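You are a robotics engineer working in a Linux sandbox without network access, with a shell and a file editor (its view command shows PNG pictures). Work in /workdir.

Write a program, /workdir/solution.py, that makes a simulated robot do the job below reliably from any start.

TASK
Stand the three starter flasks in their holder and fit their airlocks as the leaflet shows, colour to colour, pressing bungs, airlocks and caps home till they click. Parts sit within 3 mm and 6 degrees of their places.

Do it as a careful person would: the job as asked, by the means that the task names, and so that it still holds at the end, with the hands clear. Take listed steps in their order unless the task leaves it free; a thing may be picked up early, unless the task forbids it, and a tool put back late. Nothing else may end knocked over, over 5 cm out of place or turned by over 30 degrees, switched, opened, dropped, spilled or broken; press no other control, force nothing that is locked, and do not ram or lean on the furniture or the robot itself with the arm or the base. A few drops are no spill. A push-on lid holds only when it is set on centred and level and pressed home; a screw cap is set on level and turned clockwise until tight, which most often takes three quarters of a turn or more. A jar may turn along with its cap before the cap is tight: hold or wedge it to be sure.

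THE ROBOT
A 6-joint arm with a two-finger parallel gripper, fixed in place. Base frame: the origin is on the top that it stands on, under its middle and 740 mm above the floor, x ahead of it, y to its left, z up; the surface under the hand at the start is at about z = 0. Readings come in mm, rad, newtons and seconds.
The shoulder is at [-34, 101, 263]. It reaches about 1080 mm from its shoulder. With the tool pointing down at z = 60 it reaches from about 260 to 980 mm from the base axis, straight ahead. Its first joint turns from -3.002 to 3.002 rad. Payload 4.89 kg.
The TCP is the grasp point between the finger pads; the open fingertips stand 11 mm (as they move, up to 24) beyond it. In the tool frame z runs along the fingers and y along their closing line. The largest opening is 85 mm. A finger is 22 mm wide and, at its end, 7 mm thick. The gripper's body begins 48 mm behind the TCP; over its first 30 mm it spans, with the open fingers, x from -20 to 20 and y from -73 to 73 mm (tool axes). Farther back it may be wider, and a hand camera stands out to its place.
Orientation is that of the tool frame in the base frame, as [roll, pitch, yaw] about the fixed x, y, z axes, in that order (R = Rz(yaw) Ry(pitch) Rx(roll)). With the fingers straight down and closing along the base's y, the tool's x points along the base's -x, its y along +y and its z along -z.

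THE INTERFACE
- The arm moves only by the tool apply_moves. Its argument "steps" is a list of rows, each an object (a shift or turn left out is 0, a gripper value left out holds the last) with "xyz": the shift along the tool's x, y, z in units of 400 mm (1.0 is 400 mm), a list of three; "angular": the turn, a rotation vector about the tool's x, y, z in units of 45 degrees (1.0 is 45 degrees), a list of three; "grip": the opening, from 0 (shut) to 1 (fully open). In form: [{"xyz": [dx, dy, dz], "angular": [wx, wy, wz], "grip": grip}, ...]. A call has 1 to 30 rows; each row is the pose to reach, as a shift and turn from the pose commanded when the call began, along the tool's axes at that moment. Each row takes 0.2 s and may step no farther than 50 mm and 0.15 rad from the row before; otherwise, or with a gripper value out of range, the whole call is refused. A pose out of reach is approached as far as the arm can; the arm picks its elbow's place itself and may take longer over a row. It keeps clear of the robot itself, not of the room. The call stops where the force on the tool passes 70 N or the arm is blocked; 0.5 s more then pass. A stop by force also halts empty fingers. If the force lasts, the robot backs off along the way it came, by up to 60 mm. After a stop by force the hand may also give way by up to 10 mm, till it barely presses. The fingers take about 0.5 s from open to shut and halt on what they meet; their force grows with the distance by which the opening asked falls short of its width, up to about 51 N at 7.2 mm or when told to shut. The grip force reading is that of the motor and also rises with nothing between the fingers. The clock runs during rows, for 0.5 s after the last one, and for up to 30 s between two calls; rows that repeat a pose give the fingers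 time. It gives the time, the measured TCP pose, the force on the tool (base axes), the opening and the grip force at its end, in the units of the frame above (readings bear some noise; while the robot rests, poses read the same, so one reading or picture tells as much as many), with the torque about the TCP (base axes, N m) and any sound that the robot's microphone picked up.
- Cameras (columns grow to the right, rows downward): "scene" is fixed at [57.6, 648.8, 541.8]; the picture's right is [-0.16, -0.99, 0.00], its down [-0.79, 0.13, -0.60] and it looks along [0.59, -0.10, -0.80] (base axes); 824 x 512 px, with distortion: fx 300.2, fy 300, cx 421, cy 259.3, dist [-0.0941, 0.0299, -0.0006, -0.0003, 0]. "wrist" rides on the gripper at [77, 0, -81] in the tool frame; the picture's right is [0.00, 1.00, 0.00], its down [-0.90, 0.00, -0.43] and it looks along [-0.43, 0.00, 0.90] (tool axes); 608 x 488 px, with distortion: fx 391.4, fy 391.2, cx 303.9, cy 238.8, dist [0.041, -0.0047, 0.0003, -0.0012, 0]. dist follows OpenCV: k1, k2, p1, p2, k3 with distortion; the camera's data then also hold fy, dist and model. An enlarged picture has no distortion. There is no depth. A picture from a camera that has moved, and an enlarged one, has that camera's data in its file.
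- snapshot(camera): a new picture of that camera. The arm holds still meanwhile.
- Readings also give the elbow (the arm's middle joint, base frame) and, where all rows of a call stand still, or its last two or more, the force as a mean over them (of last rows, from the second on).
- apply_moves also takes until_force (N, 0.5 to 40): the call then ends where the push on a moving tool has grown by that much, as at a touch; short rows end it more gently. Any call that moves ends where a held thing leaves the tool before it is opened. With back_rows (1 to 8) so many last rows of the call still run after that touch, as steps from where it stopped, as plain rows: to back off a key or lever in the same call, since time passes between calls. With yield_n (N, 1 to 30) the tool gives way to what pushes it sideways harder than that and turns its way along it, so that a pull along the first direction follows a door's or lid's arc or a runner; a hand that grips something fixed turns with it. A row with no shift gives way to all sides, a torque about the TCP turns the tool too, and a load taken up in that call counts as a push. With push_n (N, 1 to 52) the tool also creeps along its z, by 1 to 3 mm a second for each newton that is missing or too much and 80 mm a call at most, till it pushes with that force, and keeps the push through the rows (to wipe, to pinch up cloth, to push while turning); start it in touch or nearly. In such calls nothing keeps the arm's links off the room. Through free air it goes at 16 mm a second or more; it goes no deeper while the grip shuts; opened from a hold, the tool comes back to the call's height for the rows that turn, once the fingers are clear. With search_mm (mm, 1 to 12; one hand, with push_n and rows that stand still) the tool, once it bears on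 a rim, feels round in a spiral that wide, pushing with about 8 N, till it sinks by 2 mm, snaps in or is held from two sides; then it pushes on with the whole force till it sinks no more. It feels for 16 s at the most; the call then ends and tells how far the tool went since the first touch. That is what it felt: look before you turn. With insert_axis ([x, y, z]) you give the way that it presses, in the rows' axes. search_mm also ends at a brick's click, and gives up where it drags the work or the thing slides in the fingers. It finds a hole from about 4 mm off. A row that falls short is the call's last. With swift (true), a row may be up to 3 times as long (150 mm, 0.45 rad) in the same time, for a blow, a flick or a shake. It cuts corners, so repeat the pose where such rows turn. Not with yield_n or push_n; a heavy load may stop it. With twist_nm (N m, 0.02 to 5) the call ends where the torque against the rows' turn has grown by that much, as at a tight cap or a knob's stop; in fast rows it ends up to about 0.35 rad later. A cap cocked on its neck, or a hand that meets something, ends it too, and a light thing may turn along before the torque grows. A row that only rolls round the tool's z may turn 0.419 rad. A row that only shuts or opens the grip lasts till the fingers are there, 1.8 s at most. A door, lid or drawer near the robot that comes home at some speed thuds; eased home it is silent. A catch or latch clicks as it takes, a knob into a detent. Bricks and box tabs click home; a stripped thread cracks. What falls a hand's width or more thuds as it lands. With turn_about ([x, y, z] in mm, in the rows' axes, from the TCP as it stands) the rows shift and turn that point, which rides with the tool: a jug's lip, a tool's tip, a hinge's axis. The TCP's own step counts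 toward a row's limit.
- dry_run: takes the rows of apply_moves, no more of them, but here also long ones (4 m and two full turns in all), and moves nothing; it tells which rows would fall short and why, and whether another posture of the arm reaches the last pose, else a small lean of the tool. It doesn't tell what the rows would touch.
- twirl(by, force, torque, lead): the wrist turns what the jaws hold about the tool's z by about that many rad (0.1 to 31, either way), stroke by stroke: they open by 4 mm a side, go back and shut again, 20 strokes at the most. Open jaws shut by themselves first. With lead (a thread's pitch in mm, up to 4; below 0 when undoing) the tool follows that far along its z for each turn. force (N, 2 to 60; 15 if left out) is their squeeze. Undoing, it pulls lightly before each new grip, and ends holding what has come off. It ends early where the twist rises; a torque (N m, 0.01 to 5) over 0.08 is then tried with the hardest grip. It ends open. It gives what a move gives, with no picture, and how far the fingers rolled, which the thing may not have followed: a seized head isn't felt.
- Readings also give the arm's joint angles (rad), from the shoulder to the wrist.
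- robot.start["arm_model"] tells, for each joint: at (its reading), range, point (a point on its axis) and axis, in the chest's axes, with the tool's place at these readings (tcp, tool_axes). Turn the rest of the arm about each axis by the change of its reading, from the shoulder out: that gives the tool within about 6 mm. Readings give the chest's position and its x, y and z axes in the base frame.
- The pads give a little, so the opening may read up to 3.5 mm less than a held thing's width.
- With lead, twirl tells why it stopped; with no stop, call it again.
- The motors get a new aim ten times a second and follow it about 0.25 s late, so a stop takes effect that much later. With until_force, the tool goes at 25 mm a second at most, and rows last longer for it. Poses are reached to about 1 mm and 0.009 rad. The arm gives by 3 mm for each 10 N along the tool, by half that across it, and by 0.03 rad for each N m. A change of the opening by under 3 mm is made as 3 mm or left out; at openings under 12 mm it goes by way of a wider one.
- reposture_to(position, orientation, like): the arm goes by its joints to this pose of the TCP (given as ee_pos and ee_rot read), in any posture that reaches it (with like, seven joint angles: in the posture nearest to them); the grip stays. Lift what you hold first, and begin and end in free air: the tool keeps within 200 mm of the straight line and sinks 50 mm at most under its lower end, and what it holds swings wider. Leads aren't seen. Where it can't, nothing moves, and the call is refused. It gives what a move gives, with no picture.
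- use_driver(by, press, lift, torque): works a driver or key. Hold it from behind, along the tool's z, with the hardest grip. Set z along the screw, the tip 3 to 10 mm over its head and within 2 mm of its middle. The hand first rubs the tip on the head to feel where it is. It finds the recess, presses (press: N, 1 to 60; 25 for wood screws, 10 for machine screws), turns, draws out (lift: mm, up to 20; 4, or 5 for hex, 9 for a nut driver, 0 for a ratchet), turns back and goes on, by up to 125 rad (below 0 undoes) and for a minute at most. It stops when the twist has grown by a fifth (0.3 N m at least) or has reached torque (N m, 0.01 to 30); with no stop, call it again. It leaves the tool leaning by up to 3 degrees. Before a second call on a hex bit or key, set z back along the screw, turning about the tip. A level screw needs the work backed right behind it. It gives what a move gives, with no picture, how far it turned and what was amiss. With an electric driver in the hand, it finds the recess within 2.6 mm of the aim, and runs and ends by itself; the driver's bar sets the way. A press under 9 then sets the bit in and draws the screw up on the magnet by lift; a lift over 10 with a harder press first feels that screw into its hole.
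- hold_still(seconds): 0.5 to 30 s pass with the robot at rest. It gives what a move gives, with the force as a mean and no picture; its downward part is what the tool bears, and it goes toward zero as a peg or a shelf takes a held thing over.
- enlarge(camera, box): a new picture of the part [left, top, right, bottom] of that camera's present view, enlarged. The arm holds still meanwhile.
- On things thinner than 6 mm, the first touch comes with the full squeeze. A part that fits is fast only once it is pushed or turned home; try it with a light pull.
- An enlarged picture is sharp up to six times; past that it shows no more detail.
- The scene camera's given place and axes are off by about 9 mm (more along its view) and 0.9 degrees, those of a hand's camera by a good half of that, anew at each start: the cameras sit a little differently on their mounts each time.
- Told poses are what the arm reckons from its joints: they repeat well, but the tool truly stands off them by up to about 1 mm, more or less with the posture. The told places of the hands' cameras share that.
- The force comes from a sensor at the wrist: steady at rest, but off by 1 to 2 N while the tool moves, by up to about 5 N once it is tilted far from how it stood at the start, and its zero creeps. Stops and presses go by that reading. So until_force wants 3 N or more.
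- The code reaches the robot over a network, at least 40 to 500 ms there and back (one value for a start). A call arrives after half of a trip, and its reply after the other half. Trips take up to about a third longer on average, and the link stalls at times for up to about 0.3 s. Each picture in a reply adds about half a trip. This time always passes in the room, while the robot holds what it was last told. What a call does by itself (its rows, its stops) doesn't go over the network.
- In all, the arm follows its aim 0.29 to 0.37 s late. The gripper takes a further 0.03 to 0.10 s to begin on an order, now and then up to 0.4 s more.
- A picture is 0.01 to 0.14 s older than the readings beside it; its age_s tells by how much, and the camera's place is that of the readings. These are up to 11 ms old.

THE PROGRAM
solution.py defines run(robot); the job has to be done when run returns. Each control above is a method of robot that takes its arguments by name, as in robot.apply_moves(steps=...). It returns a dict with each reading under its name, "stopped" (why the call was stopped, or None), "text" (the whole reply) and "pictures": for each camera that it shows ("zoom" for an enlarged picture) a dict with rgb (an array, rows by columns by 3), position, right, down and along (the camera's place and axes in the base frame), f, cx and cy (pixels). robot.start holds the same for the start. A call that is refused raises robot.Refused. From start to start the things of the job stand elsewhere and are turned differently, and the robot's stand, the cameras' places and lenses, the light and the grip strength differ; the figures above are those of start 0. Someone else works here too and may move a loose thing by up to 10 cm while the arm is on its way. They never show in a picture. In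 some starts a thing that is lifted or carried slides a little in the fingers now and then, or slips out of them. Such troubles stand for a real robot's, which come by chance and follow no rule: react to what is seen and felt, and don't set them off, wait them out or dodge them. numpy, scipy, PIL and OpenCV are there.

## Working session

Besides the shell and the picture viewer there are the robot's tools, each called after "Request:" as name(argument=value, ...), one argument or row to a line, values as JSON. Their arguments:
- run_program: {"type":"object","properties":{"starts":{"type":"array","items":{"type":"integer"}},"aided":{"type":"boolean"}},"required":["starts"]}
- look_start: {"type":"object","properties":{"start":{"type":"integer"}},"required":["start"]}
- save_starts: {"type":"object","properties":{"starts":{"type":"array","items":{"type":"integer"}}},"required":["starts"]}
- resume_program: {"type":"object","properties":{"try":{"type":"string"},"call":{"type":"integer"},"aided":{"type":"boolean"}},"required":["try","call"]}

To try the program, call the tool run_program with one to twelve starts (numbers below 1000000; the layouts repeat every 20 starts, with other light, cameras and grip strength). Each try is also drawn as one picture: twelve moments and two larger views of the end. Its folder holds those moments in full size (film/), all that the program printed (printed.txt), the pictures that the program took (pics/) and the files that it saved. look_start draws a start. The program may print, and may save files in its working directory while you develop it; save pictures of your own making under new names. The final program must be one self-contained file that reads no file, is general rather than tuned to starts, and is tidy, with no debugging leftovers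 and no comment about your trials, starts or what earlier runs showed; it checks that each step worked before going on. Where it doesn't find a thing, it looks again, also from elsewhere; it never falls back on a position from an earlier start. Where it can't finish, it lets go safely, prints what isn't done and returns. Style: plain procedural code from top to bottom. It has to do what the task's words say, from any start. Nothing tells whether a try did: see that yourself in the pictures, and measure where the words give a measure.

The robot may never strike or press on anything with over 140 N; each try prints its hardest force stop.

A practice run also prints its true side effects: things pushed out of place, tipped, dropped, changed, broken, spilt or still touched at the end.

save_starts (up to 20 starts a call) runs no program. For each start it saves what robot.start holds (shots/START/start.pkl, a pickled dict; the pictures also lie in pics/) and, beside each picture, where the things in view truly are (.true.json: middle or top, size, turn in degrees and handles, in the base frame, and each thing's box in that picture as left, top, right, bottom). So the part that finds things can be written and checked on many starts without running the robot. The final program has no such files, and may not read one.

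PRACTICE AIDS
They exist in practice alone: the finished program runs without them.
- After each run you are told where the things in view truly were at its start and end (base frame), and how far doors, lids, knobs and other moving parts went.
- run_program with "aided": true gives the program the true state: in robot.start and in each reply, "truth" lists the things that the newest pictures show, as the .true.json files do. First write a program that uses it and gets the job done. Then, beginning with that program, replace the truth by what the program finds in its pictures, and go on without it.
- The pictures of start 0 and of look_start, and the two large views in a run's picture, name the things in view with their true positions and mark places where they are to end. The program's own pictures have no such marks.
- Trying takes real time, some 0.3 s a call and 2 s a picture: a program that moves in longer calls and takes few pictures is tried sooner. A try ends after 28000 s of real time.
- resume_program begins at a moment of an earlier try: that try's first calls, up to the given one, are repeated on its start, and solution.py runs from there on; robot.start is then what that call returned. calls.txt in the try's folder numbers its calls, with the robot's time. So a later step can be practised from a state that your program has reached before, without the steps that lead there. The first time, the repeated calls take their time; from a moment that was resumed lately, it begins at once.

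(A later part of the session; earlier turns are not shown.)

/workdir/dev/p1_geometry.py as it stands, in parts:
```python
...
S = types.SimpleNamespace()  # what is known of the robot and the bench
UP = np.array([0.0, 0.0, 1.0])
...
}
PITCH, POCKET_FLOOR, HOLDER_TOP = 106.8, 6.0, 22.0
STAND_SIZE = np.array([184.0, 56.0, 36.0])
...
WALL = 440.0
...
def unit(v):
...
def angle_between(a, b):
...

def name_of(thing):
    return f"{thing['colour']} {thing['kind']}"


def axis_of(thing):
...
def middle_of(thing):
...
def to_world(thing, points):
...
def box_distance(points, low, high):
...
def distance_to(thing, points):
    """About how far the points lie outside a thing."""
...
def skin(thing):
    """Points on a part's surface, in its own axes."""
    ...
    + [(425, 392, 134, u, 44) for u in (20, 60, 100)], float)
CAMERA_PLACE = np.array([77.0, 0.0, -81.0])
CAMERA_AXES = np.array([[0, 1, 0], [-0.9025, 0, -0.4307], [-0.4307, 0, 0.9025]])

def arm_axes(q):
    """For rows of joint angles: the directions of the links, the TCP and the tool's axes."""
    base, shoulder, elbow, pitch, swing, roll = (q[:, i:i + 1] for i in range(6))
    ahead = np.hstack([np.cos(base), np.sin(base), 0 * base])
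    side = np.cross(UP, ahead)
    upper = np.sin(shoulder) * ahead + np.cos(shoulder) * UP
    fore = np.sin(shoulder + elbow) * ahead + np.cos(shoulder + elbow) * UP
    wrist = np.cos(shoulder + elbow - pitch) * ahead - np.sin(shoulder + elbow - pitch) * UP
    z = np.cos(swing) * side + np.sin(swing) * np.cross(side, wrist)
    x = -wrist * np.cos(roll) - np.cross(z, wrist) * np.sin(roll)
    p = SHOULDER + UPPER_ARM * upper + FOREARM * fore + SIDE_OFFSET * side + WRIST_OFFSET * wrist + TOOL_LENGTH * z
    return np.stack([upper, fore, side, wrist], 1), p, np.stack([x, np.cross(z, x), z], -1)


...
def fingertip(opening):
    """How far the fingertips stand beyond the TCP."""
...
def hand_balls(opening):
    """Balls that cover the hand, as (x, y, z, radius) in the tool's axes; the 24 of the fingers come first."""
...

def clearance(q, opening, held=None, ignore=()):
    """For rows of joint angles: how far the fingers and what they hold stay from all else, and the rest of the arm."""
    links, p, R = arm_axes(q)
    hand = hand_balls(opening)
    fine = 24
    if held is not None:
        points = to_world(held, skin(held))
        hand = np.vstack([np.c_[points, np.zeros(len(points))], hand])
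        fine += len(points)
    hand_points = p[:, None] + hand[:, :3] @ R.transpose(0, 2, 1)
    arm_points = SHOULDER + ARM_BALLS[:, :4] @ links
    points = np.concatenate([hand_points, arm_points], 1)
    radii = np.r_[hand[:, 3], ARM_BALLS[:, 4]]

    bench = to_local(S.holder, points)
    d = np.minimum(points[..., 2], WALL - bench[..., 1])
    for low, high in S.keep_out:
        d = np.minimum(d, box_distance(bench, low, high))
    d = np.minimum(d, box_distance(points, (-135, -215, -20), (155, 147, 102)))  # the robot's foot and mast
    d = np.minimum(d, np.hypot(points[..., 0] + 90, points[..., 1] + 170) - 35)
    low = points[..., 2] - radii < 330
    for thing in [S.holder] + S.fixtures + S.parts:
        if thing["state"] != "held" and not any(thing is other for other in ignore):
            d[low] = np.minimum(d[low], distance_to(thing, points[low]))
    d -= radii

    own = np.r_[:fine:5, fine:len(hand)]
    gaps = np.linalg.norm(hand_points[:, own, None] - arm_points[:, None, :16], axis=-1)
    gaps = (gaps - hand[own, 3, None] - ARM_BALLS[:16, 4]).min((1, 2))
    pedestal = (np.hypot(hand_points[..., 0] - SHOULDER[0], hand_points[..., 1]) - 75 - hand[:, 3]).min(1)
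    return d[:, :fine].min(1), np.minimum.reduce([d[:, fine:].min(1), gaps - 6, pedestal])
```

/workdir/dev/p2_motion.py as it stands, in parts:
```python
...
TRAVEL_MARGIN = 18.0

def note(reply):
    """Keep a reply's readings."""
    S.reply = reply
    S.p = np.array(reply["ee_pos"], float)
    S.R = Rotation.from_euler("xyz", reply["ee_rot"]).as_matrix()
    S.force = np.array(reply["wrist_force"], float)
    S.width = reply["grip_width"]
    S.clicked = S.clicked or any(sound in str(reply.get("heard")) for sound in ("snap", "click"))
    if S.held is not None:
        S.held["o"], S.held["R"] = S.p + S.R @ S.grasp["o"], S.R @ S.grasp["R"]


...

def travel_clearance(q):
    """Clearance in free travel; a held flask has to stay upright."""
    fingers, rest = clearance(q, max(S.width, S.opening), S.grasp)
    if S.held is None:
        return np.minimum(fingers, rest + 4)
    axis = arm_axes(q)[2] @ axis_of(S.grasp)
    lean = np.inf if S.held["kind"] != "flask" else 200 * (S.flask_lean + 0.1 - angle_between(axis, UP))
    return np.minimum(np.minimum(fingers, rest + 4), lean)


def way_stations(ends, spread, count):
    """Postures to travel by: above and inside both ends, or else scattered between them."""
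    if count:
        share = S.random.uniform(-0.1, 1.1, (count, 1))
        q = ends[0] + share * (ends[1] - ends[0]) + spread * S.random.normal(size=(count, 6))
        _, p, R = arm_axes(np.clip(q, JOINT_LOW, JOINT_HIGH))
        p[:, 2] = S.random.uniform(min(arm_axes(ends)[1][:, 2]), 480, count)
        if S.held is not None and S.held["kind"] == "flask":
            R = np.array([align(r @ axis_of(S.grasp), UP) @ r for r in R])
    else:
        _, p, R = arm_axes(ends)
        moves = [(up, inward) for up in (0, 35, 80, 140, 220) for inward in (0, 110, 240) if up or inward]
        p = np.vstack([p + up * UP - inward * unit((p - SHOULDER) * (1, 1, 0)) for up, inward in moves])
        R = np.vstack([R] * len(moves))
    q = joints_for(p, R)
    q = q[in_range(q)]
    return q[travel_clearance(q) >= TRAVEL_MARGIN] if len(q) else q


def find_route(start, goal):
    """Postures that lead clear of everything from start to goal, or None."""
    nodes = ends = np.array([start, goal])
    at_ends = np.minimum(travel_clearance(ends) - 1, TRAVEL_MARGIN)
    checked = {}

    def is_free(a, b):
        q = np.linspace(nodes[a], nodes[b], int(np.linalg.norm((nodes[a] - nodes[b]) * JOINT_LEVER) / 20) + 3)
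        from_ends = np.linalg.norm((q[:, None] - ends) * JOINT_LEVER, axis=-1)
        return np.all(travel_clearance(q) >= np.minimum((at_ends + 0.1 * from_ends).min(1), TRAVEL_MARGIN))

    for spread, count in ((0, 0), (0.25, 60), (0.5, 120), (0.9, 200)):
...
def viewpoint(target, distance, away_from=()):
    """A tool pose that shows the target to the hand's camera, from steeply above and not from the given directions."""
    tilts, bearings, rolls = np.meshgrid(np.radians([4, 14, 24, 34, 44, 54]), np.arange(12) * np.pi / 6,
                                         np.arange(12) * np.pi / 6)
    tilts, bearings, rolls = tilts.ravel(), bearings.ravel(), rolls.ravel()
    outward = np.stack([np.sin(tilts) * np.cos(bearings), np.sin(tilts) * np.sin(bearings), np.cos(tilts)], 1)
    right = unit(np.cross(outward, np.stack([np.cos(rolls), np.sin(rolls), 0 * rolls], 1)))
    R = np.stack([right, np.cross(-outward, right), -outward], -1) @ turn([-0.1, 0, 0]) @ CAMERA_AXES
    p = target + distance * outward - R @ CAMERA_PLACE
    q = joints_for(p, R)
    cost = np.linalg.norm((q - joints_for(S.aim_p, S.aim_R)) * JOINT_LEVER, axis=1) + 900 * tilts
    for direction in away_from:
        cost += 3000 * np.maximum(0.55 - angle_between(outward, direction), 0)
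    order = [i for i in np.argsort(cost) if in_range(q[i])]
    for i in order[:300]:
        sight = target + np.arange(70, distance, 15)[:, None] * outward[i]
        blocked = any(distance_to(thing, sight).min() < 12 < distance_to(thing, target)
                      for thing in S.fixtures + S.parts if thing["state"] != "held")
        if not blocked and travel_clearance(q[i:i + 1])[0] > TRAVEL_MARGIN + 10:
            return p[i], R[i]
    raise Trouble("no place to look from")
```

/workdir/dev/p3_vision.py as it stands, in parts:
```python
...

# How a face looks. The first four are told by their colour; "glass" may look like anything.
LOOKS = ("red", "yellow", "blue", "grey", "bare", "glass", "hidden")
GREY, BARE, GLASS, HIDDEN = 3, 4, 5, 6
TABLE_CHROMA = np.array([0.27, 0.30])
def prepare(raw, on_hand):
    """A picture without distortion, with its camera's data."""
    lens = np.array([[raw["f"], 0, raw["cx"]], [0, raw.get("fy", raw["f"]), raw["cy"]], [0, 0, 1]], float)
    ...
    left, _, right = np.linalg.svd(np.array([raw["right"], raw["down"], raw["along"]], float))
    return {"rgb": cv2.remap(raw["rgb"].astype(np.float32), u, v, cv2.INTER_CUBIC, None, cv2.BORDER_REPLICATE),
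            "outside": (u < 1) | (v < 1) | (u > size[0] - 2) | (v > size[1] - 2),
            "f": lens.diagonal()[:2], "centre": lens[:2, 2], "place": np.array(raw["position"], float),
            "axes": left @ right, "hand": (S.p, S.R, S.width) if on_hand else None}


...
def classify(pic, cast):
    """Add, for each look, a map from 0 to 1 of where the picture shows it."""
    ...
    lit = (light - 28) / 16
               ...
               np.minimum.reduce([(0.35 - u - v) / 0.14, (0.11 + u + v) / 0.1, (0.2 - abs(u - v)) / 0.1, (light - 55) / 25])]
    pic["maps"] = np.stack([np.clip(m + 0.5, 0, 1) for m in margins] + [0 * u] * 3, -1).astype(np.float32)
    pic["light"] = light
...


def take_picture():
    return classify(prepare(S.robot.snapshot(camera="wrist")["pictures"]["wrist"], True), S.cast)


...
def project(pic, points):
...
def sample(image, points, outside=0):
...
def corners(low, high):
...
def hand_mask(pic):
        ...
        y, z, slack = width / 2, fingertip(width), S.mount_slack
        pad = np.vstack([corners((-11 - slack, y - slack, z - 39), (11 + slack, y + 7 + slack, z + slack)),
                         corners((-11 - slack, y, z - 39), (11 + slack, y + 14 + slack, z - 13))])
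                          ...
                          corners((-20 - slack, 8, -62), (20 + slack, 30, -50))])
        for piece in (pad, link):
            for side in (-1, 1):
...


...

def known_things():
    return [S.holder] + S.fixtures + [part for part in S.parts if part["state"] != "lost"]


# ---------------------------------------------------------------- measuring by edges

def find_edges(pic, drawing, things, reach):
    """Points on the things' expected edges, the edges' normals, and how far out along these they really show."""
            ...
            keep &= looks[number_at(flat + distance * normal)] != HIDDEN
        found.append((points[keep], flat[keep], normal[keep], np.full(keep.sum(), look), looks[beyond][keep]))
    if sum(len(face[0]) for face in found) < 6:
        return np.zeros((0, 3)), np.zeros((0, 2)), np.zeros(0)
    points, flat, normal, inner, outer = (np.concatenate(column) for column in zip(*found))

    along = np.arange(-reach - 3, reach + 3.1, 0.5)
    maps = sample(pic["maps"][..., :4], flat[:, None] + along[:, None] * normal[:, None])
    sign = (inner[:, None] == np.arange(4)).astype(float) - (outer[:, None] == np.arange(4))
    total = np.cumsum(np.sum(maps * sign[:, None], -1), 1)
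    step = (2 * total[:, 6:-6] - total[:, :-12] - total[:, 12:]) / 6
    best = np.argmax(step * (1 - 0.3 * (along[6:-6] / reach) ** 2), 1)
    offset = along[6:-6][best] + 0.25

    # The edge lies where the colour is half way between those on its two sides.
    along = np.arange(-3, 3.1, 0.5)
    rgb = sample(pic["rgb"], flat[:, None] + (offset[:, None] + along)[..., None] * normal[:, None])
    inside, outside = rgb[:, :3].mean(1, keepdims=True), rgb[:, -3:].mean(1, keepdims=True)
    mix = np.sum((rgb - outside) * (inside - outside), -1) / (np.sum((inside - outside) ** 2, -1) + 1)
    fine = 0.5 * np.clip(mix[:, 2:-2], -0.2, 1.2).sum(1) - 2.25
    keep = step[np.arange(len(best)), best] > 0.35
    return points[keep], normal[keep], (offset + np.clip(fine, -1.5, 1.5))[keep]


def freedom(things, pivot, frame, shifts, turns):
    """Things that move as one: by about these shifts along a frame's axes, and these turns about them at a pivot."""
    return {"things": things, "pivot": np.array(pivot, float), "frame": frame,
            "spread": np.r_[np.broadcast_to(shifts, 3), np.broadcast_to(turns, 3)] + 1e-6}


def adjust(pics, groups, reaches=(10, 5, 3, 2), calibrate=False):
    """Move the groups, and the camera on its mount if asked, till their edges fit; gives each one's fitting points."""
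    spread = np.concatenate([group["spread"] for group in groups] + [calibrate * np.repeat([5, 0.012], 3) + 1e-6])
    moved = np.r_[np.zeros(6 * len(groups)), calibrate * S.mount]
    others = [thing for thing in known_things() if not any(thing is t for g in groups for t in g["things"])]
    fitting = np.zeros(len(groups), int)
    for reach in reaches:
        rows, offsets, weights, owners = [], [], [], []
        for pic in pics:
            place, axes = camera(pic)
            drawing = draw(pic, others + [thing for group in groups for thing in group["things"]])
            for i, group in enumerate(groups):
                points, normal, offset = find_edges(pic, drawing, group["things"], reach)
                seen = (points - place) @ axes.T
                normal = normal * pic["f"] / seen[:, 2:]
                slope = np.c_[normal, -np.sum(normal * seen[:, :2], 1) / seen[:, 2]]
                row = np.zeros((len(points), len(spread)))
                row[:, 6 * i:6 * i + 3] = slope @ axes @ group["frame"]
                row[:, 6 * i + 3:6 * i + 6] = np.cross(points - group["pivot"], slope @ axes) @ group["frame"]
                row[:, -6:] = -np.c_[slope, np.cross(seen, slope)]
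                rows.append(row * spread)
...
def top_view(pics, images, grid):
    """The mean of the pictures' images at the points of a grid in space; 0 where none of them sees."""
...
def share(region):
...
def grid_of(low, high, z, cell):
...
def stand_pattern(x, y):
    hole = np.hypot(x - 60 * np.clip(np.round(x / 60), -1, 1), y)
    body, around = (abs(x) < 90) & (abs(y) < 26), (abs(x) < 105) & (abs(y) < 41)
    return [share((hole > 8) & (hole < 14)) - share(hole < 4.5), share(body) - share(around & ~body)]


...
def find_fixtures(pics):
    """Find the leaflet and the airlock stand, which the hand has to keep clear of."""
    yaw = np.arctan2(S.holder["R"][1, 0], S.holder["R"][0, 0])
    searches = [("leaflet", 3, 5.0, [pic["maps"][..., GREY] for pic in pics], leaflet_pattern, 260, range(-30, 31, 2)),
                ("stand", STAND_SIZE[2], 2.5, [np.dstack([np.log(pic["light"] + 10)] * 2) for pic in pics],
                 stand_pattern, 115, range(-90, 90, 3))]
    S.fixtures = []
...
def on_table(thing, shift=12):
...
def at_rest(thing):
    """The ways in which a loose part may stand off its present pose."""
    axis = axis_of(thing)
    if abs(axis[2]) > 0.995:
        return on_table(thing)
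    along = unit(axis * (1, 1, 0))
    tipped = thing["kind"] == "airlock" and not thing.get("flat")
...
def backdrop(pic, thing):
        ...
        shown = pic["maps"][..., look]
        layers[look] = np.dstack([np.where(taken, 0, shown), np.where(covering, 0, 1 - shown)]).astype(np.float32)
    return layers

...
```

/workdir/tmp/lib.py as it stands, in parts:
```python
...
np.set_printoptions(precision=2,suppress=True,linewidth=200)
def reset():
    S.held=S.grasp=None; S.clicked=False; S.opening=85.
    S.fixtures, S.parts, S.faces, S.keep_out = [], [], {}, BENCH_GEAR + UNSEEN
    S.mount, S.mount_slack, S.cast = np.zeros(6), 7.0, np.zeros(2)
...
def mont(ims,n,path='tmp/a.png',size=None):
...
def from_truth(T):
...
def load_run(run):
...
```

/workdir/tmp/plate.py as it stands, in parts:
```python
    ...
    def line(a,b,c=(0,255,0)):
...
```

```bash
cd /workdir; sed -i 's/^PITCH, POCKET_FLOOR, HOLDER_TOP = 106.8/PITCH, POCKET_FLOOR, HOLDER_TOP = 108.0/' dev/p1_geometry.py
cat > tmp/t5.py <<'EOF'
exec(open('/workdir/tmp/lib.py').read())
ims=[]
for run in sys.argv[1:]:
    pics,T=load_run(run); S.parts=[p for p in from_truth(T) if p['kind'] in('bung','cap','bell')]
    adjust(pics,[on_table(S.holder)]+[at_rest(p) for p in S.parts],(4,3,2),True)
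    print(S.mount[:3],np.degrees(S.mount[3:]))
    M=np.array([np.r_[p['hand'][1].T@(p['place']-p['hand'][0]),p['hand'][1].T@p['axes'][2]*1000,p['hand'][2]] for p in pics]); print(M.mean(0),M.std(0))
    p=dict(pics[-1]); p['place']=np.array([76.9,0,-80.2]); p['axes']=CAMERA_AXES
    rgb=np.median([q['rgb'] for q in pics],0)
    for side in (-1,1):
        # rectify on the plane of the pad's side face, x = +11
        y,z=np.meshgrid(np.arange(35,70,.1),np.arange(20,-35,-.1))
        a=sample(rgb.astype(np.float32),project(p,np.stack([0*y+11,side*y,z],-1)))
        x,z=np.meshgrid(np.arange(-17.5,17.5,.1),np.arange(20,-35,-.1))
        b=sample(rgb.astype(np.float32),project(p,np.stack([x,0*x+side*42.5,z],-1)))
        for im in (a,b):
            im=(np.clip(im[:,:,::-1]/255,0,1)**.6*255).astype(np.uint8).copy()
            for k in range(0,550,50): cv2.line(im,(0,k),(350,k),(0,255,0) if k!=200 else (0,0,255),1)
            for k in range(25,350,50): cv2.line(im,(k,0),(k,550),(0,255,0),1)
            ims.append(im[:400])
mont(ims,4)
EOF
python3 tmp/t5.py 030_start0 030_start4 030_start13
```

```text
[ -1.11  -1.99 -11.4 ] [-0.53  0.39  0.22]
[  76.4     0.08  -80.57 -430.62   -0.26  902.53   85.1 ] [0.3  0.38 0.2  1.02 2.04 0.49 0.  ]
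[ 3.47  3.74 -2.9 ] [ 0.47 -0.42 -0.22]
[  76.18    0.4   -80.18 -430.25   -0.63  902.71   85.1 ] [0.46 0.33 0.24 0.49 0.67 0.23 0.  ]
[ 6.31 -2.65 -8.51] [-0.22  0.15  0.31]
[  76.7     0.01  -80.09 -430.64   -0.13  902.52   85.1 ] [0.26 0.34 0.22 1.23 1.14 0.59 0.  ]
```

View /workdir/tmp/a.png

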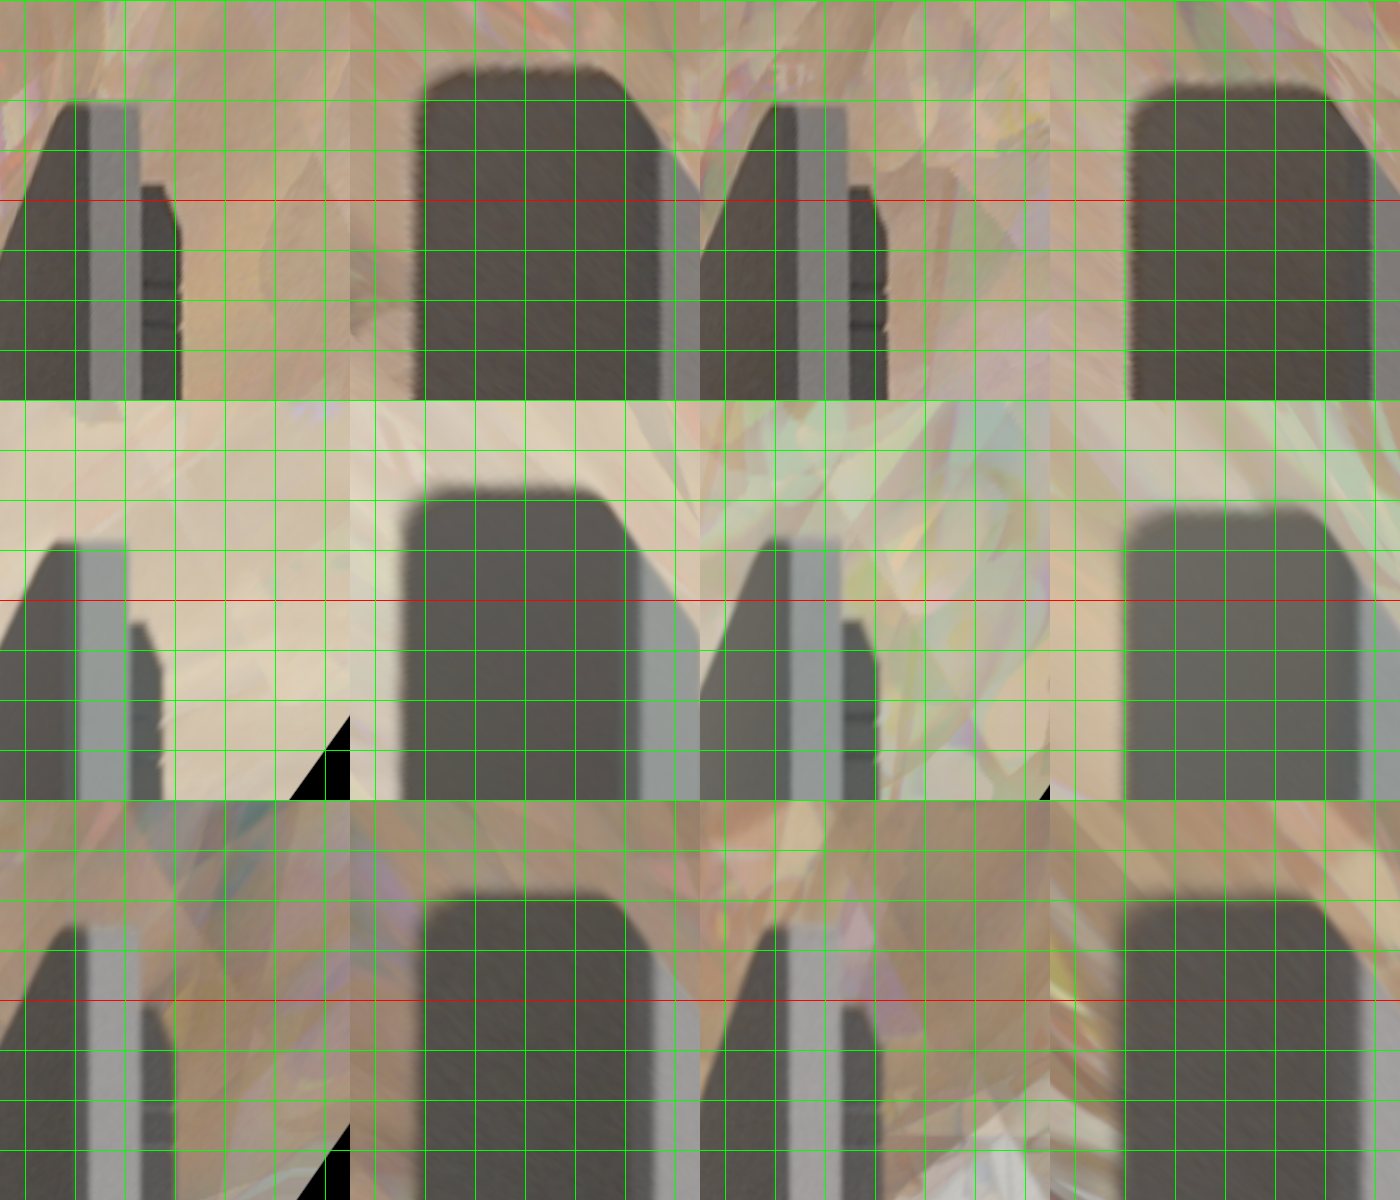

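```bash
cd /workdir; python3 - <<'EOF'
s=open('/workdir/dev/p3_vision.py').read()
def rep(a,b,n=1):
    global s
    assert s.count(a)>=1,a
    s=s.replace(a,b)
rep('''# How a face looks. The first four are told by their colour; "glass" may look like anything.
LOOKS = ("red", "yellow", "blue", "grey", "bare", "glass", "hidden")
GREY, BARE, GLASS, HIDDEN = 3, 4, 5, 6''','''# How a face looks. The first four are told by their colour; "glass" may look like anything.
LOOKS = ("red", "yellow", "blue", "grey", "bare", "glass", "hidden")
GREY, BARE, GLASS, HIDDEN = range(3, 7)''')
rep('''    return {"rgb": cv2.remap(''','''    axes, place = left @ right, np.array(raw["position"], float)
    tool = axes.T @ S.camera_axes
    return {"rgb": cv2.remap(''')
rep('''"place": np.array(raw["position"], float),
            "axes": left @ right, "hand": (S.p, S.R, S.width) if on_hand else None}''','''"place": place, "axes": axes,
            "hand": (place - tool @ S.camera_place, tool, S.width) if on_hand else None}''')
rep('''for m in margins] + [0 * u] * 3, -1)''','''for m in margins], -1)''')
rep('''    return classify(prepare(S.robot.snapshot(camera="wrist")["pictures"]["wrist"], True), S.cast)
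''','''    """A new picture from the hand; its camera's pose also tells the tool's pose more finely than the readings."""
    pic = prepare(S.robot.snapshot(camera="wrist")["pictures"]["wrist"], True)
    set_pose(*pic["hand"][:2])
    return classify(pic, S.cast)
''')
a=s.index("        pad = np.vstack([corners("); b=s.index("        for piece in (pad, link):")
s=s[:a]+'''        pad = np.vstack([corners((-11 - slack, y - slack, z - 39), (11 + slack, y + 7 + slack, z + slack / 2)),
                         corners((-8 - slack, y, z - 39), (8 + slack, y + 14 + slack, z - 10))])
        link = np.vstack([corners((-12 - slack, y + 4, z - 42), (12 + slack, y + 15 + slack, z - 34)),
                          corners((-15 - slack, y + 10, z - 58), (15 + slack, y + 30 + slack, z - 46)),
                          corners((-19 - slack, y / 2 + 4, -56), (19 + slack, y / 2 + 20, -50))])
'''+s[b:]
a=s.index("    along = np.arange(-reach - 3, reach + 3.1, 0.5)"); b=s.index("def freedom(")
s=s[:a]+'''    sign = (inner[:, None] == np.arange(4)).astype(float) - (outer[:, None] == np.arange(4))
    return locate_edges(pic, pic["maps"], sign, points, normal, reach)


def finger_edges(pic, reach):
    """The same for the far sides and the ends of the finger pads."""
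    p, R, width = pic["hand"]
    y, z = width / 2, fingertip(width)
    points, normals = [], []
    for side in (-1, 1):
        middle = project(pic, p + R @ (0, side * y, z - 15))
        for a, b in (((-11, side * y, z - 30), (-11, side * y, z - 7)), ((-5, side * y, z), (5, side * y, z))):
            points.append(p + np.linspace(a, b, 10) @ R.T)
            first, last = project(pic, points[-1][[0, -1]])
            normal = unit((last - first) @ [[0, -1], [1, 0]])
            normals += [normal * np.sign(normal @ (first - middle))] * 10
    dark = np.clip(3 - 4 * pic["light"] / np.median(pic["light"]), 0, 1)
    return locate_edges(pic, dark, np.ones((40, 1)), np.vstack(points), np.array(normals), reach)


def locate_edges(pic, maps, sign, points, normal, reach):
    """Search along each normal for the step down in a signed sum of maps."""
    flat = project(pic, points)
    along = np.arange(-reach - 3, reach + 3.1, 0.5)
    profile = sample(maps, flat[:, None] + along[:, None] * normal[:, None]).reshape(len(flat), len(along), -1)
    total = np.cumsum(np.sum(profile * sign[:, None], -1), 1)
    step = (2 * total[:, 6:-6] - total[:, :-12] - total[:, 12:]) / 6
    best = np.argmax(step * (1 - 0.3 * (along[6:-6] / reach) ** 2), 1)
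    offset = along[6:-6][best] + 0.25

    # The edge lies where the colour is half way between those on its two sides.
    rgb = sample(pic["rgb"], flat[:, None] + (offset[:, None] + np.arange(-3, 3.1, 0.5))[..., None] * normal[:, None])
    inside, outside = rgb[:, :3].mean(1, keepdims=True), rgb[:, -3:].mean(1, keepdims=True)
    mix = np.sum((rgb - outside) * (inside - outside), -1) / (np.sum((inside - outside) ** 2, -1) + 1)
    fine = 0.5 * np.clip(mix[:, 2:-2], -0.2, 1.2).sum(1) - 2.25
    keep = step[np.arange(len(best)), best] > 0.35
    return points[keep], normal[keep], (offset + np.clip(fine, -1.5, 1.5))[keep]


'''+s[b:]
rep('''            for i, group in enumerate(groups):
                points, normal, offset = find_edges(pic, drawing, group["things"], reach)
                seen''','''            edges = [find_edges(pic, drawing, group["things"], reach) for group in groups]
            for i, (points, normal, offset) in enumerate(edges + ([finger_edges(pic, 2 * reach)] if calibrate else [])):
                seen''')
rep('''                row[:, 6 * i:6 * i + 3] = slope @ axes @ group["frame"]
                row[:, 6 * i + 3:6 * i + 6] = np.cross(points - group["pivot"], slope @ axes) @ group["frame"]
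''','''                if i < len(groups):
                    lever, frame = points - groups[i]["pivot"], groups[i]["frame"]
                    row[:, 6 * i:6 * i + 6] = np.c_[slope @ axes @ frame, np.cross(lever, slope @ axes) @ frame]
''')
rep('''    points, flat, normal, inner, outer = (np''','''    points, normal, inner, outer = (np''')
rep('''found.append((points[keep], flat[keep], normal[keep],''','''found.append((points[keep], normal[keep],''')
rep('''    hole = np.hypot(x - 60 * np.clip(np.round(x / 60), -1, 1), y)
    body, around = (abs(x) < 90) & (abs(y) < 26), (abs(x) < 105) & (abs(y) < 41)
    return [share((hole > 8) & (hole < 14)) - share(hole < 4.5), share(body) - share(around & ~body)]
''','''    holes = [np.hypot(x - place, y) for place in (-60, 0, 60)]
    body, around = (abs(x) < 90) & (abs(y) < 26), (abs(x) < 105) & (abs(y) < 41)
    return [share((r > 8) & (r < 14)) - share(r < 4.5) for r in holes] + [2 * share(body) - 2 * share(around & ~body)]
''')
rep('''[np.dstack([np.log(pic["light"] + 10)] * 2) for pic in pics],
                 stand_pattern, 115, range(-90, 90, 3))]''','''[np.dstack([light] * 4) for light in wood], stand_pattern, 115, range(-90, 90, 3))]''')
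rep('''    searches = [("leaflet"''','''    wood = [np.clip(np.log((pic["light"] + 1) / cv2.blur(pic["light"] + 1, (99, 99))), -0.7, 0.3)
            * (1 - pic["maps"].max(-1)) for pic in pics]
    searches = [("leaflet"''')
open('/workdir/dev/p3_vision.py','w').write(s)
s=open('/workdir/dev/p2_motion.py').read()
rep('''def note(reply):
    """Keep a reply's readings."""
    S.reply = reply
    S.p = np.array(reply["ee_pos"], float)
    S.R = Rotation.from_euler("xyz", reply["ee_rot"]).as_matrix()
''','''def set_pose(p, R):
    S.p, S.R = p, R
    if S.held is not None:
        S.held["o"], S.held["R"] = p + R @ S.grasp["o"], R @ S.grasp["R"]


def note(reply):
    """Keep a reply's readings."""
    S.reply = reply
    set_pose(np.array(reply["ee_pos"], float), Rotation.from_euler("xyz", reply["ee_rot"]).as_matrix())
''')
rep('''("snap", "click"))
    if S.held is not None:
        S.held["o"], S.held["R"] = S.p + S.R @ S.grasp["o"], S.R @ S.grasp["R"]
''','''("snap", "click"))
''')
rep("@ CAMERA_AXES","@ S.camera_axes"); rep("R @ CAMERA_PLACE","R @ S.camera_place")
open('/workdir/dev/p2_motion.py','w').write(s)
s=open('/workdir/dev/p1_geometry.py').read()
a=s.index("CAMERA_PLACE ="); b=s.index("\n\ndef arm_axes")
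s=s[:a]+s[b:]
open('/workdir/dev/p1_geometry.py','w').write(s)
s=open('/workdir/tmp/lib.py').read()
rep("def reset():\n","def reset():\n    S.camera_place=np.array([76.9,-.05,-80.2]); S.camera_axes=np.array([[0,1,0],[-.9027,0,-.4303],[-.4303,0,.9027]])\n")
open('/workdir/tmp/lib.py','w').write(s)
EOF
python3 tmp/t2.py 030_start0 030_start4 030_start13 030_start18
```

```text
030_start0 table [0.25 0.28] 0.5408218 [2294] [193.86 489.8    0.  ] 89.95110259226482 [ -1.67  -0.53 -12.64] [-0.37  0.46  0.11] 3.077849864959717
leaflet [-28.52 226.73   0.  ] [-32.89 461.48   0.  ] 93.37809175550402 [([-128.0, 454.0, 133.0], 93.0)]
stand [370. 165.   0.] [ 29.18 859.94   0.  ] 89.95110259226482 [([28.0, 795.0, 18.0], 90.0)]
[193.71 489.75   0.  ] [ -1.61  -0.54 -12.54] [-0.33  0.46  0.16] 23.67422342300415
red flask       loose [0.58 5.69] 212 err [ 2.79 -0.31  0.  ] 0.8s
yellow flask    loose [0.89 2.  ] 84 err [ 0.21 -1.48  0.  ] 0.6s
blue flask      lost [-1.  1.] 73 err [-355. -239.    0.] 0.5s
red bung        loose [0.85 1.66] 167 err [ 2.52 -0.64  0.  ] 0.4s
yellow bung     loose [0.91 3.71] 283 err [ 1.82 -0.09 -0.  ] 0.4s
blue bung       loose [0.85 5.45] 230 err [ 0.84 -0.39  0.  ] 0.5s
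red cap         loose [0.91 5.83] 229 err [ 0.89 -0.07  0.  ] 0.4s
yellow cap      loose [0.94 5.28] 188 err [0.95 0.63 0.  ] 0.4s
blue cap        loose [0.75 4.96] 367 err [ 1.23  0.42 -0.  ] 0.4s
red airlock     loose [0.86 3.62] 622 err [0.42 0.57 0.  ] 4.2s [111.17  90.  ] -156.0 90 True
yellow airlock  loose [0.86 5.7 ] 600 err [ 0.14 -0.12  0.  ] 3.8s [93.63 90.  ] -171.0 90 True
blue airlock    loose [0.61 4.43] 127 err [ 1.36 -0.22  0.53] 4.5s [-58.45  92.97] -57.0 92 False
red bell        loose [0.85 4.  ] 188 err [1.76 0.51 0.  ] 0.6s
yellow bell     loose [0.79 4.94] 115 err [ 2.01 -0.18  0.  ] 0.7s
030_start4 table [0.14 0.23] 0.48555458 [2104] [ 758.93 -255.62   -0.  ] 179.98649482239196 [ 2.81  2.93 -2.72] [ 0.4  -0.32 -0.17] 3.151615858078003
leaflet [ 87.82 237.02  -0.  ] [ 671.06 -492.62    0.  ] 179.64377177237807 [([672.0, -591.0, 133.0], 180.0)]
stand [367.5 165.   -0. ] [ 391.39 -420.54    0.  ] 179.98649482239196 [([455.0, -422.0, 18.0], -180.0)]
[ 759.1  -255.56   -0.  ] [ 2.87  2.94 -2.72] [ 0.4  -0.36 -0.21] 20.727747917175293
red flask       loose [0.53 4.11] 181 err [ 1.29  2.2  -0.  ] 0.6s
yellow flask    loose [0.91 6.35] 319 err [-0.53  1.35  0.  ] 0.9s
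blue flask      lost [0. 0.] 83 err [-1009.   155.     0.] 0.5s
red bung        loose [0.96 2.04] 308 err [-0.69  1.34  0.  ] 0.4s
yellow bung     loose [0.95 5.4 ] 341 err [-0.78  1.86 -0.  ] 0.5s
blue bung       loose [0.75 6.79] 186 err [-0.86  1.5  -0.  ] 0.5s
red cap         loose [0.92 3.81] 206 err [ 0.02  1.56 -0.  ] 0.4s
yellow cap      loose [0.63 4.79] 47 err [-1.05  1.54 -0.  ] 0.4s
blue cap        loose [0.78 1.  ] 265 err [ 0.62  2.24 -0.  ] 0.3s
red airlock     loose [0.85 2.85] 743 err [-0.02  0.97  0.  ] 2.5s [-169.74   90.  ] 95.0 90 True
yellow airlock  loose [0.8  6.98] 214 err [-0.53  1.9  -0.35] 5.1s [-131.68   92.85] -127.0 92 False
blue airlock    loose [0.69 2.29] 49 err [0.34 1.34 0.  ] 2.1s [-1.1 90. ] -107.0 90 True
red bell        loose [0.95 1.47] 64 err [-0.03  2.78  0.  ] 0.5s
yellow bell     loose [0.8  2.23] 150 err [0.42 2.26 0.  ] 0.6s
030_start13 table [0.22 0.26] 0.50636274 [2332] [ 489.86 -192.31   -0.  ] 0.007728207377618919 [ 6.31 -2.71 -8.46] [-0.25  0.16  0.31] 3.0387089252471924
leaflet [-10.01 225.6    0.  ] [479.82  33.29   0.  ] -3.6516448788319322 [([487.0, 129.0, 133.0], -4.0)]
stand [367.5 165.   -0. ] [857.33 -27.26   0.  ] 0.007728207377618919 [([795.0, -28.0, 18.0], 0.0)]
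[ 489.86 -192.43   -0.  ] [ 6.36 -2.65 -8.45] [-0.22  0.14  0.32] 18.200462579727173
red flask       loose [0.49 2.9 ] 120 err [-1.31 -1.83  0.  ] 0.6s
yellow flask    loose [0.92 4.77] 233 err [-1.1   0.54  0.  ] 0.7s
blue flask      lost [0. 0.] 172 err [-249.  245.    0.] 0.5s
red bung        loose [0.94 3.88] 111 err [-0.85  1.25 -0.  ] 0.4s
yellow bung     loose [0.92 2.87] 281 err [-1.27  0.62 -0.  ] 0.3s
blue bung       loose [0.81 5.45] 280 err [-1.01 -0.03 -0.  ] 0.4s
red cap         loose [0.89 6.  ] 113 err [-0.3   0.97 -0.  ] 0.4s
yellow cap      loose [0.93 2.61] 48 err [ 0.05  0.97 -0.  ] 0.3s
blue cap        loose [0.71 1.08] 582 err [-0.71  0.03  0.  ] 0.1s
red airlock     loose [0.82 5.17] 510 err [-0.61  0.75  0.  ] 3.4s [53.7 90. ] -41.0 90 True
yellow airlock  loose [0.77 4.53] 292 err [-0.25  0.35  0.  ] 2.8s [-18.97  90.  ] 74.0 90 True
blue airlock    loose [0.68 3.  ] 221 err [-0.48  0.7  -0.  ] 2.1s [-6.95 90.  ] 172.0 90 True
red bell        loose [0.84 5.47] 97 err [-0.59  0.3   0.  ] 0.6s
yellow bell     loose [0.67 3.02] 28 err [-1.17  0.21  0.  ] 0.5s
030_start18 table [0.28 0.27] 0.60806257 [2254] [143.2 489.1  -0. ] 90.09074733582476 [ 0.28  3.42 -8.45] [-0.14  0.13 -0.03] 3.1489078998565674
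leaflet [-43.17 233.53  -0.  ] [-90.26 445.57   0.  ] 87.58883652078914 [([-186.0, 449.0, 133.0], 88.0)]
stand [252.5 150.   -0. ] [ -7.2  741.37   0.  ] 117.09074733582476 [([-7.0, 744.0, 18.0], 85.0)]
[142.92 489.17  -0.  ] [ 0.31  3.48 -8.5 ] [-0.1   0.13  0.01] 17.6538724899292
red flask       loose [0.55 7.  ] 274 err [ 1.86 -0.16  0.  ] 0.8s
yellow flask    loose [0.91 3.42] 144 err [-0.91 -1.75  0.  ] 0.6s
blue flask      lost [-1.  1.] 138 err [-134. -172.    0.] 0.4s
red bung        loose [0.96 3.39] 112 err [ 0.3  -1.71 -0.  ] 0.4s
yellow bung     loose [0.92 2.44] 269 err [-0.45 -1.97 -0.  ] 0.4s
blue bung       loose [0.87 5.15] 240 err [ 0.71 -0.73 -0.  ] 0.4s
red cap         loose [0.92 5.66] 235 err [ 0.12 -1.08 -0.  ] 0.4s
yellow cap      loose [0.98 5.06] 102 err [-0.22 -1.24 -0.  ] 0.4s
blue cap        loose [0.67 2.39] 224 err [-0.2  -1.31 -0.  ] 0.3s
red airlock     loose [0.87 2.76] 71 err [-0.1  -0.09 -0.  ] 2.8s [26.91 90.  ] 119.0 90 True
yellow airlock  loose [0.33 2.42] 331 err [-1.23 -0.53 -0.  ] 2.3s [145.73   0.  ] 95.0 4 False
blue airlock    loose [0.76 3.75] 124 err [-1.65 -1.53 -0.  ] 2.2s [109.72  90.  ] 17.0 90 True
red bell        loose [0.92 3.19] 64 err [ 0.38 -1.24 -0.  ] 0.5s
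yellow bell     loose [0.8 2. ] 64 err [ 0.25 -1.61 -0.  ] 0.5s
```

```bash
cd /workdir; cat > tmp/ed.py <<'EOF'
class Ed:
    def __init__(s,f): s.f='/workdir/dev/'+f+'.py'; s.s=open(s.f).read()
    def rep(s,a,b):
        assert s.s.count(a)==1,(s.s.count(a),a)
        s.s=s.s.replace(a,b); open(s.f,'w').write(s.s)
    def between(s,a,b,new):
        i=s.s.index(a); j=s.s.index(b,i) if b else len(s.s)
        s.s=s.s[:i]+new+s.s[j:]; open(s.f,'w').write(s.s)
EOF
python3 - <<'EOF'
exec(open('/workdir/tmp/ed.py').read())
e=Ed('p3_vision')
e.rep("for place in (-60, 0, 60)","for place in (-66, 0, 66)")
e.rep('''        layers[look] = np.dstack([np.where(taken, 0, shown), np.where(covering, 0, 1 - shown)]).astype(np.float32)
''','''        lettering = cv2.dilate(pic["maps"][..., GREY], np.ones((2, 2))) if thing["kind"] == "flask" else 0
        against = np.where(covering, 0, np.maximum(1 - shown - lettering, 0))
        layers[look] = np.dstack([np.where(taken, 0, shown), against]).astype(np.float32)
''')
e.rep('''    if abs(axis[2]) > 0.995:
        return on_table(thing)
''','''    if abs(axis[2]) > 0.95 and thing["kind"] == "airlock":
        return freedom([thing], middle_of(thing), np.eye(3), (12, 12, 3), (0.08, 0.08, 0))
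    if abs(axis[2]) > 0.95:
        return on_table(thing)
''')
e=Ed('p1_geometry')
e.between('''    d = np.minimum(points[..., 2], WALL''','''    own = np.r_''','''    d = np.minimum(points[..., 2] + 2 * (np.arange(len(radii)) < fine), WALL - bench[..., 1])
    for low, high in S.keep_out:
        d = np.minimum(d, box_distance(bench, low, high))
    d = np.minimum(d, box_distance(points, (-135, -215, -20), (155, 147, 102)))  # the robot's foot and mast
    d = np.minimum(d, np.hypot(points[..., 0] + 90, points[..., 1] + 170) - 35)
    for thing in known_things():
        if thing is not S.held:
            near = points[..., 2] - radii < (330 if thing["kind"] == "leaflet" else thing["o"][2] + 200)
            near[:, :fine] &= not any(thing is other for other in touching)
            d[near] = np.minimum(d[near], distance_to(thing, points[near]))
    d -= radii

''')
e.rep('''def clearance(q, opening, held=None, ignore=()):
    """For rows of joint angles: how far the fingers and what they hold stay from all else, and the rest of the arm."""''',
'''def clearance(q, opening, held=None, touching=()):
    """For rows of joint angles: how far the fingers and their load stay from all that they aren't meant to be
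    touching, and how far the rest of the arm stays from everything."""''')
e.rep('''def name_of(thing):''','''def known_things():
    return [S.holder] + S.fixtures + [part for part in S.parts if part["state"] != "lost"]


def name_of(thing):''')
e.rep('''    return f"{thing['colour']} {thing['kind']}"''','''    return "bell" if thing["kind"] == "bell" else f"{thing['colour']} {thing['kind']}"''')
e=Ed('p3_vision')
e.between("def known_things():","# ---------------------------------------------------------------- measuring","")
e=Ed('p2_motion')
e.between("def travel_clearance(q):","def way_stations(",'''def travel_slack(q):
    """For rows of joint angles, by how much three needs of free travel are exceeded: to keep clear of things, to
    pass over the loose ones wherever they may have been moved, and to keep a held flask upright."""
    fingers, rest = clearance(q, max(S.width, S.opening), S.grasp)
    _, p, R = arm_axes(q)
    points = hand_balls(S.width)[:, :3] if S.held is None else to_world(S.grasp, skin(S.grasp))
    flasks_about = S.held is None and any(part["kind"] == "flask" and part["state"] != "fitted" for part in S.parts)
    height = p[:, 2] + (R[:, 2] @ points.T).min(1) - (145 if flasks_about else 50)
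    upright = 0 * height
    if S.held is not None and S.held["kind"] == "flask":
        upright = 200 * (0.2 - angle_between(R @ axis_of(S.grasp), UP))
    return np.stack([np.minimum(fingers, rest + 4) - TRAVEL_MARGIN, height, upright], 1)


''')
e.rep("return q[travel_clearance(q) >= TRAVEL_MARGIN] if len(q) else q","return q[travel_slack(q).min(1) >= 0] if len(q) else q")
e.rep("at_ends = np.minimum(travel_clearance(ends) - 1, TRAVEL_MARGIN)","at_ends = travel_slack(ends) - (1, 3, 3)")
e.rep("        return np.all(travel_clearance(q) >= np.minimum((at_ends + 0.1 * from_ends).min(1), TRAVEL_MARGIN))",
"        needed = (at_ends + from_ends[..., None] * (0.08, 0.3, 0.1)).min(1)\n        return np.all(travel_slack(q) >= np.minimum(needed, 0))")
e.rep('''                      for thing in S.fixtures + S.parts if thing["state"] != "held")
        if not blocked and travel_clearance(q[i:i + 1])[0] > TRAVEL_MARGIN + 10:''','''                      for thing in known_things() if thing is not S.held)
        if not blocked and np.all(travel_slack(q[i:i + 1]) >= (8, 0, 0)):''')
EOF
python3 tmp/t2.py 030_start0 030_start4 030_start13 030_start18 | grep -v "bung\|cap \|table"
cat > tmp/t6.py <<'EOF'
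exec(open('/workdir/tmp/lib.py').read())
ims=[]
for run in sys.argv[1:]:
    pics,T=load_run(run); find_fixtures(pics)
    g=to_world(S.holder,grid_of((-700,-400),(700,520),0,2.)); v=top_view(pics,[p['rgb'] for p in pics],g)
    im=np.ascontiguousarray(np.clip(v[:,:,::-1],0,255).astype(np.uint8).transpose(1,0,2)[::-1])
    for y in (440,-355): cv2.line(im,(0,(520-y)//2),(700,(520-y)//2),(0,255,0),1)
    for x in (440,-600): cv2.line(im,((x+700)//2,0),((x+700)//2,460),(0,255,0),1)
    ims.append(im)
mont(ims,2)
EOF
python3 tmp/t6.py 030_start0 030_start4 030_start13 030_start18
```

```text
leaflet [-28.52 226.73   0.  ] [-32.89 461.48   0.  ] 93.37809175550402 [([-128.0, 454.0, 133.0], 93.0)]
stand [305. 165.   0.] [ 29.12 794.94   0.  ] 89.95110259226482 [([28.0, 795.0, 18.0], 90.0)]
[193.71 489.75   0.  ] [ -1.62  -0.54 -12.54] [-0.33  0.46  0.16] 21.629335641860962
red flask       loose [0.65 5.44] 212 err [ 2.79 -0.3   0.  ] 0.8s
yellow flask    loose [0.89 2.  ] 84 err [ 0.23 -1.47  0.  ] 0.6s
blue flask      loose [0.64 0.85] 54 err [ 2.75 -2.35  0.  ] 0.5s
red airlock     loose [0.86 3.62] 368 err [0.41 0.56 0.  ] 3.9s [111.15  90.  ] -156.0 90 True
yellow airlock  loose [0.86 5.7 ] 622 err [ 0.14 -0.12  0.  ] 3.6s [93.64 90.  ] -171.0 90 True
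blue airlock    loose [0.61 4.42] 601 err [ 1.34 -0.2   0.55] 3.8s [-58.42  93.11] -57.0 92 False
bell            loose [0.85 4.  ] 127 err [1.75 0.52 0.  ] 0.6s
bell            loose [0.79 4.95] 188 err [ 2.   -0.17  0.  ] 0.6s
bell            loose [0.68 3.84] 115 err [ 1.25 -0.53  0.  ] 0.5s
leaflet [ 87.82 237.02  -0.  ] [ 671.06 -492.62    0.  ] 179.64377177237807 [([672.0, -591.0, 133.0], 180.0)]
stand [302.5 165.   -0. ] [ 456.39 -420.55    0.  ] 179.98649482239196 [([455.0, -422.0, 18.0], -180.0)]
[ 759.11 -255.56   -0.  ] [ 2.87  2.94 -2.72] [ 0.4  -0.36 -0.21] 18.511967658996582
red flask       loose [0.58 3.96] 180 err [ 1.3  2.2 -0. ] 0.7s
yellow flask    loose [0.91 6.35] 320 err [-0.53  1.35  0.  ] 0.9s
blue flask      loose [0.69 1.89] 104 err [ 1.63  2.08 -0.  ] 0.6s
red airlock     loose [0.85 2.85] 264 err [-0.02  0.96  0.  ] 2.2s [-169.73   90.  ] 95.0 90 True
yellow airlock  loose [0.8  6.98] 741 err [-0.53  1.9  -0.35] 4.8s [-131.67   92.85] -127.0 92 False
blue airlock    loose [0.69 2.29] 214 err [0.34 1.34 0.  ] 1.3s [-1.11 90.  ] -107.0 90 True
bell            loose [0.95 1.47] 48 err [-0.02  2.78  0.  ] 0.5s
bell            loose [0.8  2.23] 64 err [0.42 2.26 0.  ] 0.5s
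bell            loose [0.62 4.27] 150 err [-0.12  2.   -0.  ] 0.5s
leaflet [-10.01 225.6    0.  ] [479.82  33.29   0.  ] -3.6516448788319322 [([487.0, 129.0, 133.0], -4.0)]
stand [305. 165.  -0.] [794.83 -27.26   0.  ] 0.007728207377618919 [([795.0, -28.0, 18.0], 0.0)]
[ 489.85 -192.44   -0.  ] [ 6.36 -2.65 -8.45] [-0.22  0.14  0.32] 17.395660877227783
red flask       loose [0.5  2.87] 121 err [-1.34 -1.85  0.  ] 0.7s
yellow flask    loose [0.92 4.77] 233 err [-1.11  0.53  0.  ] 0.7s
blue flask      loose [0.67 1.59] 78 err [-2.   -1.32  0.  ] 0.5s
red airlock     loose [0.82 5.17] 582 err [-0.62  0.75  0.  ] 3.3s [53.71 90.  ] -41.0 90 True
yellow airlock  loose [0.77 4.53] 508 err [-0.25  0.34  0.  ] 2.7s [-18.96  90.  ] 74.0 90 True
blue airlock    loose [0.68 3.  ] 292 err [-0.49  0.69 -0.  ] 1.6s [-6.95 90.  ] 172.0 90 True
bell            loose [0.84 5.46] 221 err [-0.6  0.3  0. ] 0.6s
bell            loose [0.67 3.02] 97 err [-1.18  0.2   0.  ] 0.5s
bell            loose [0.61 1.  ] 28 err [-0.87 -0.46 -0.  ] 0.4s
leaflet [-43.17 233.53  -0.  ] [-90.26 445.57   0.  ] 87.58883652078914 [([-186.0, 449.0, 133.0], 88.0)]
stand [255. 150.  -0.] [ -7.21 743.87   0.  ] 84.09074733582477 [([-7.0, 744.0, 18.0], 85.0)]
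[142.91 489.08  -0.  ] [ 0.35  3.48 -8.5 ] [-0.1   0.11  0.01] 18.08427333831787
red flask       loose [0.61 6.7 ] 268 err [ 1.85 -0.11  0.  ] 0.8s
yellow flask    loose [0.91 3.42] 149 err [-0.92 -1.86  0.  ] 0.7s
blue flask      loose [0.53 0.73] 36 err [-0.68 -3.39  0.  ] 0.6s
red airlock     loose [0.87 2.75] 214 err [-0.06 -0.29 -0.  ] 2.9s [26.74 90.  ] 119.0 90 True
yellow airlock  loose [0.37 2.44] 111 err [ 0.21 -1.04 -0.82] 2.3s [153.75   4.95] 95.0 4 False
blue airlock    loose [0.76 3.75] 328 err [-1.66 -1.66 -0.  ] 2.0s [109.72  90.  ] 17.0 90 True
bell            loose [0.92 3.19] 122 err [ 0.41 -1.34 -0.  ] 0.6s
bell            loose [0.8 2. ] 64 err [ 0.29 -1.74 -0.  ] 0.5s
bell            loose [0.66 2.27] 67 err [ 0.57 -1.45 -0.  ] 0.5s
```

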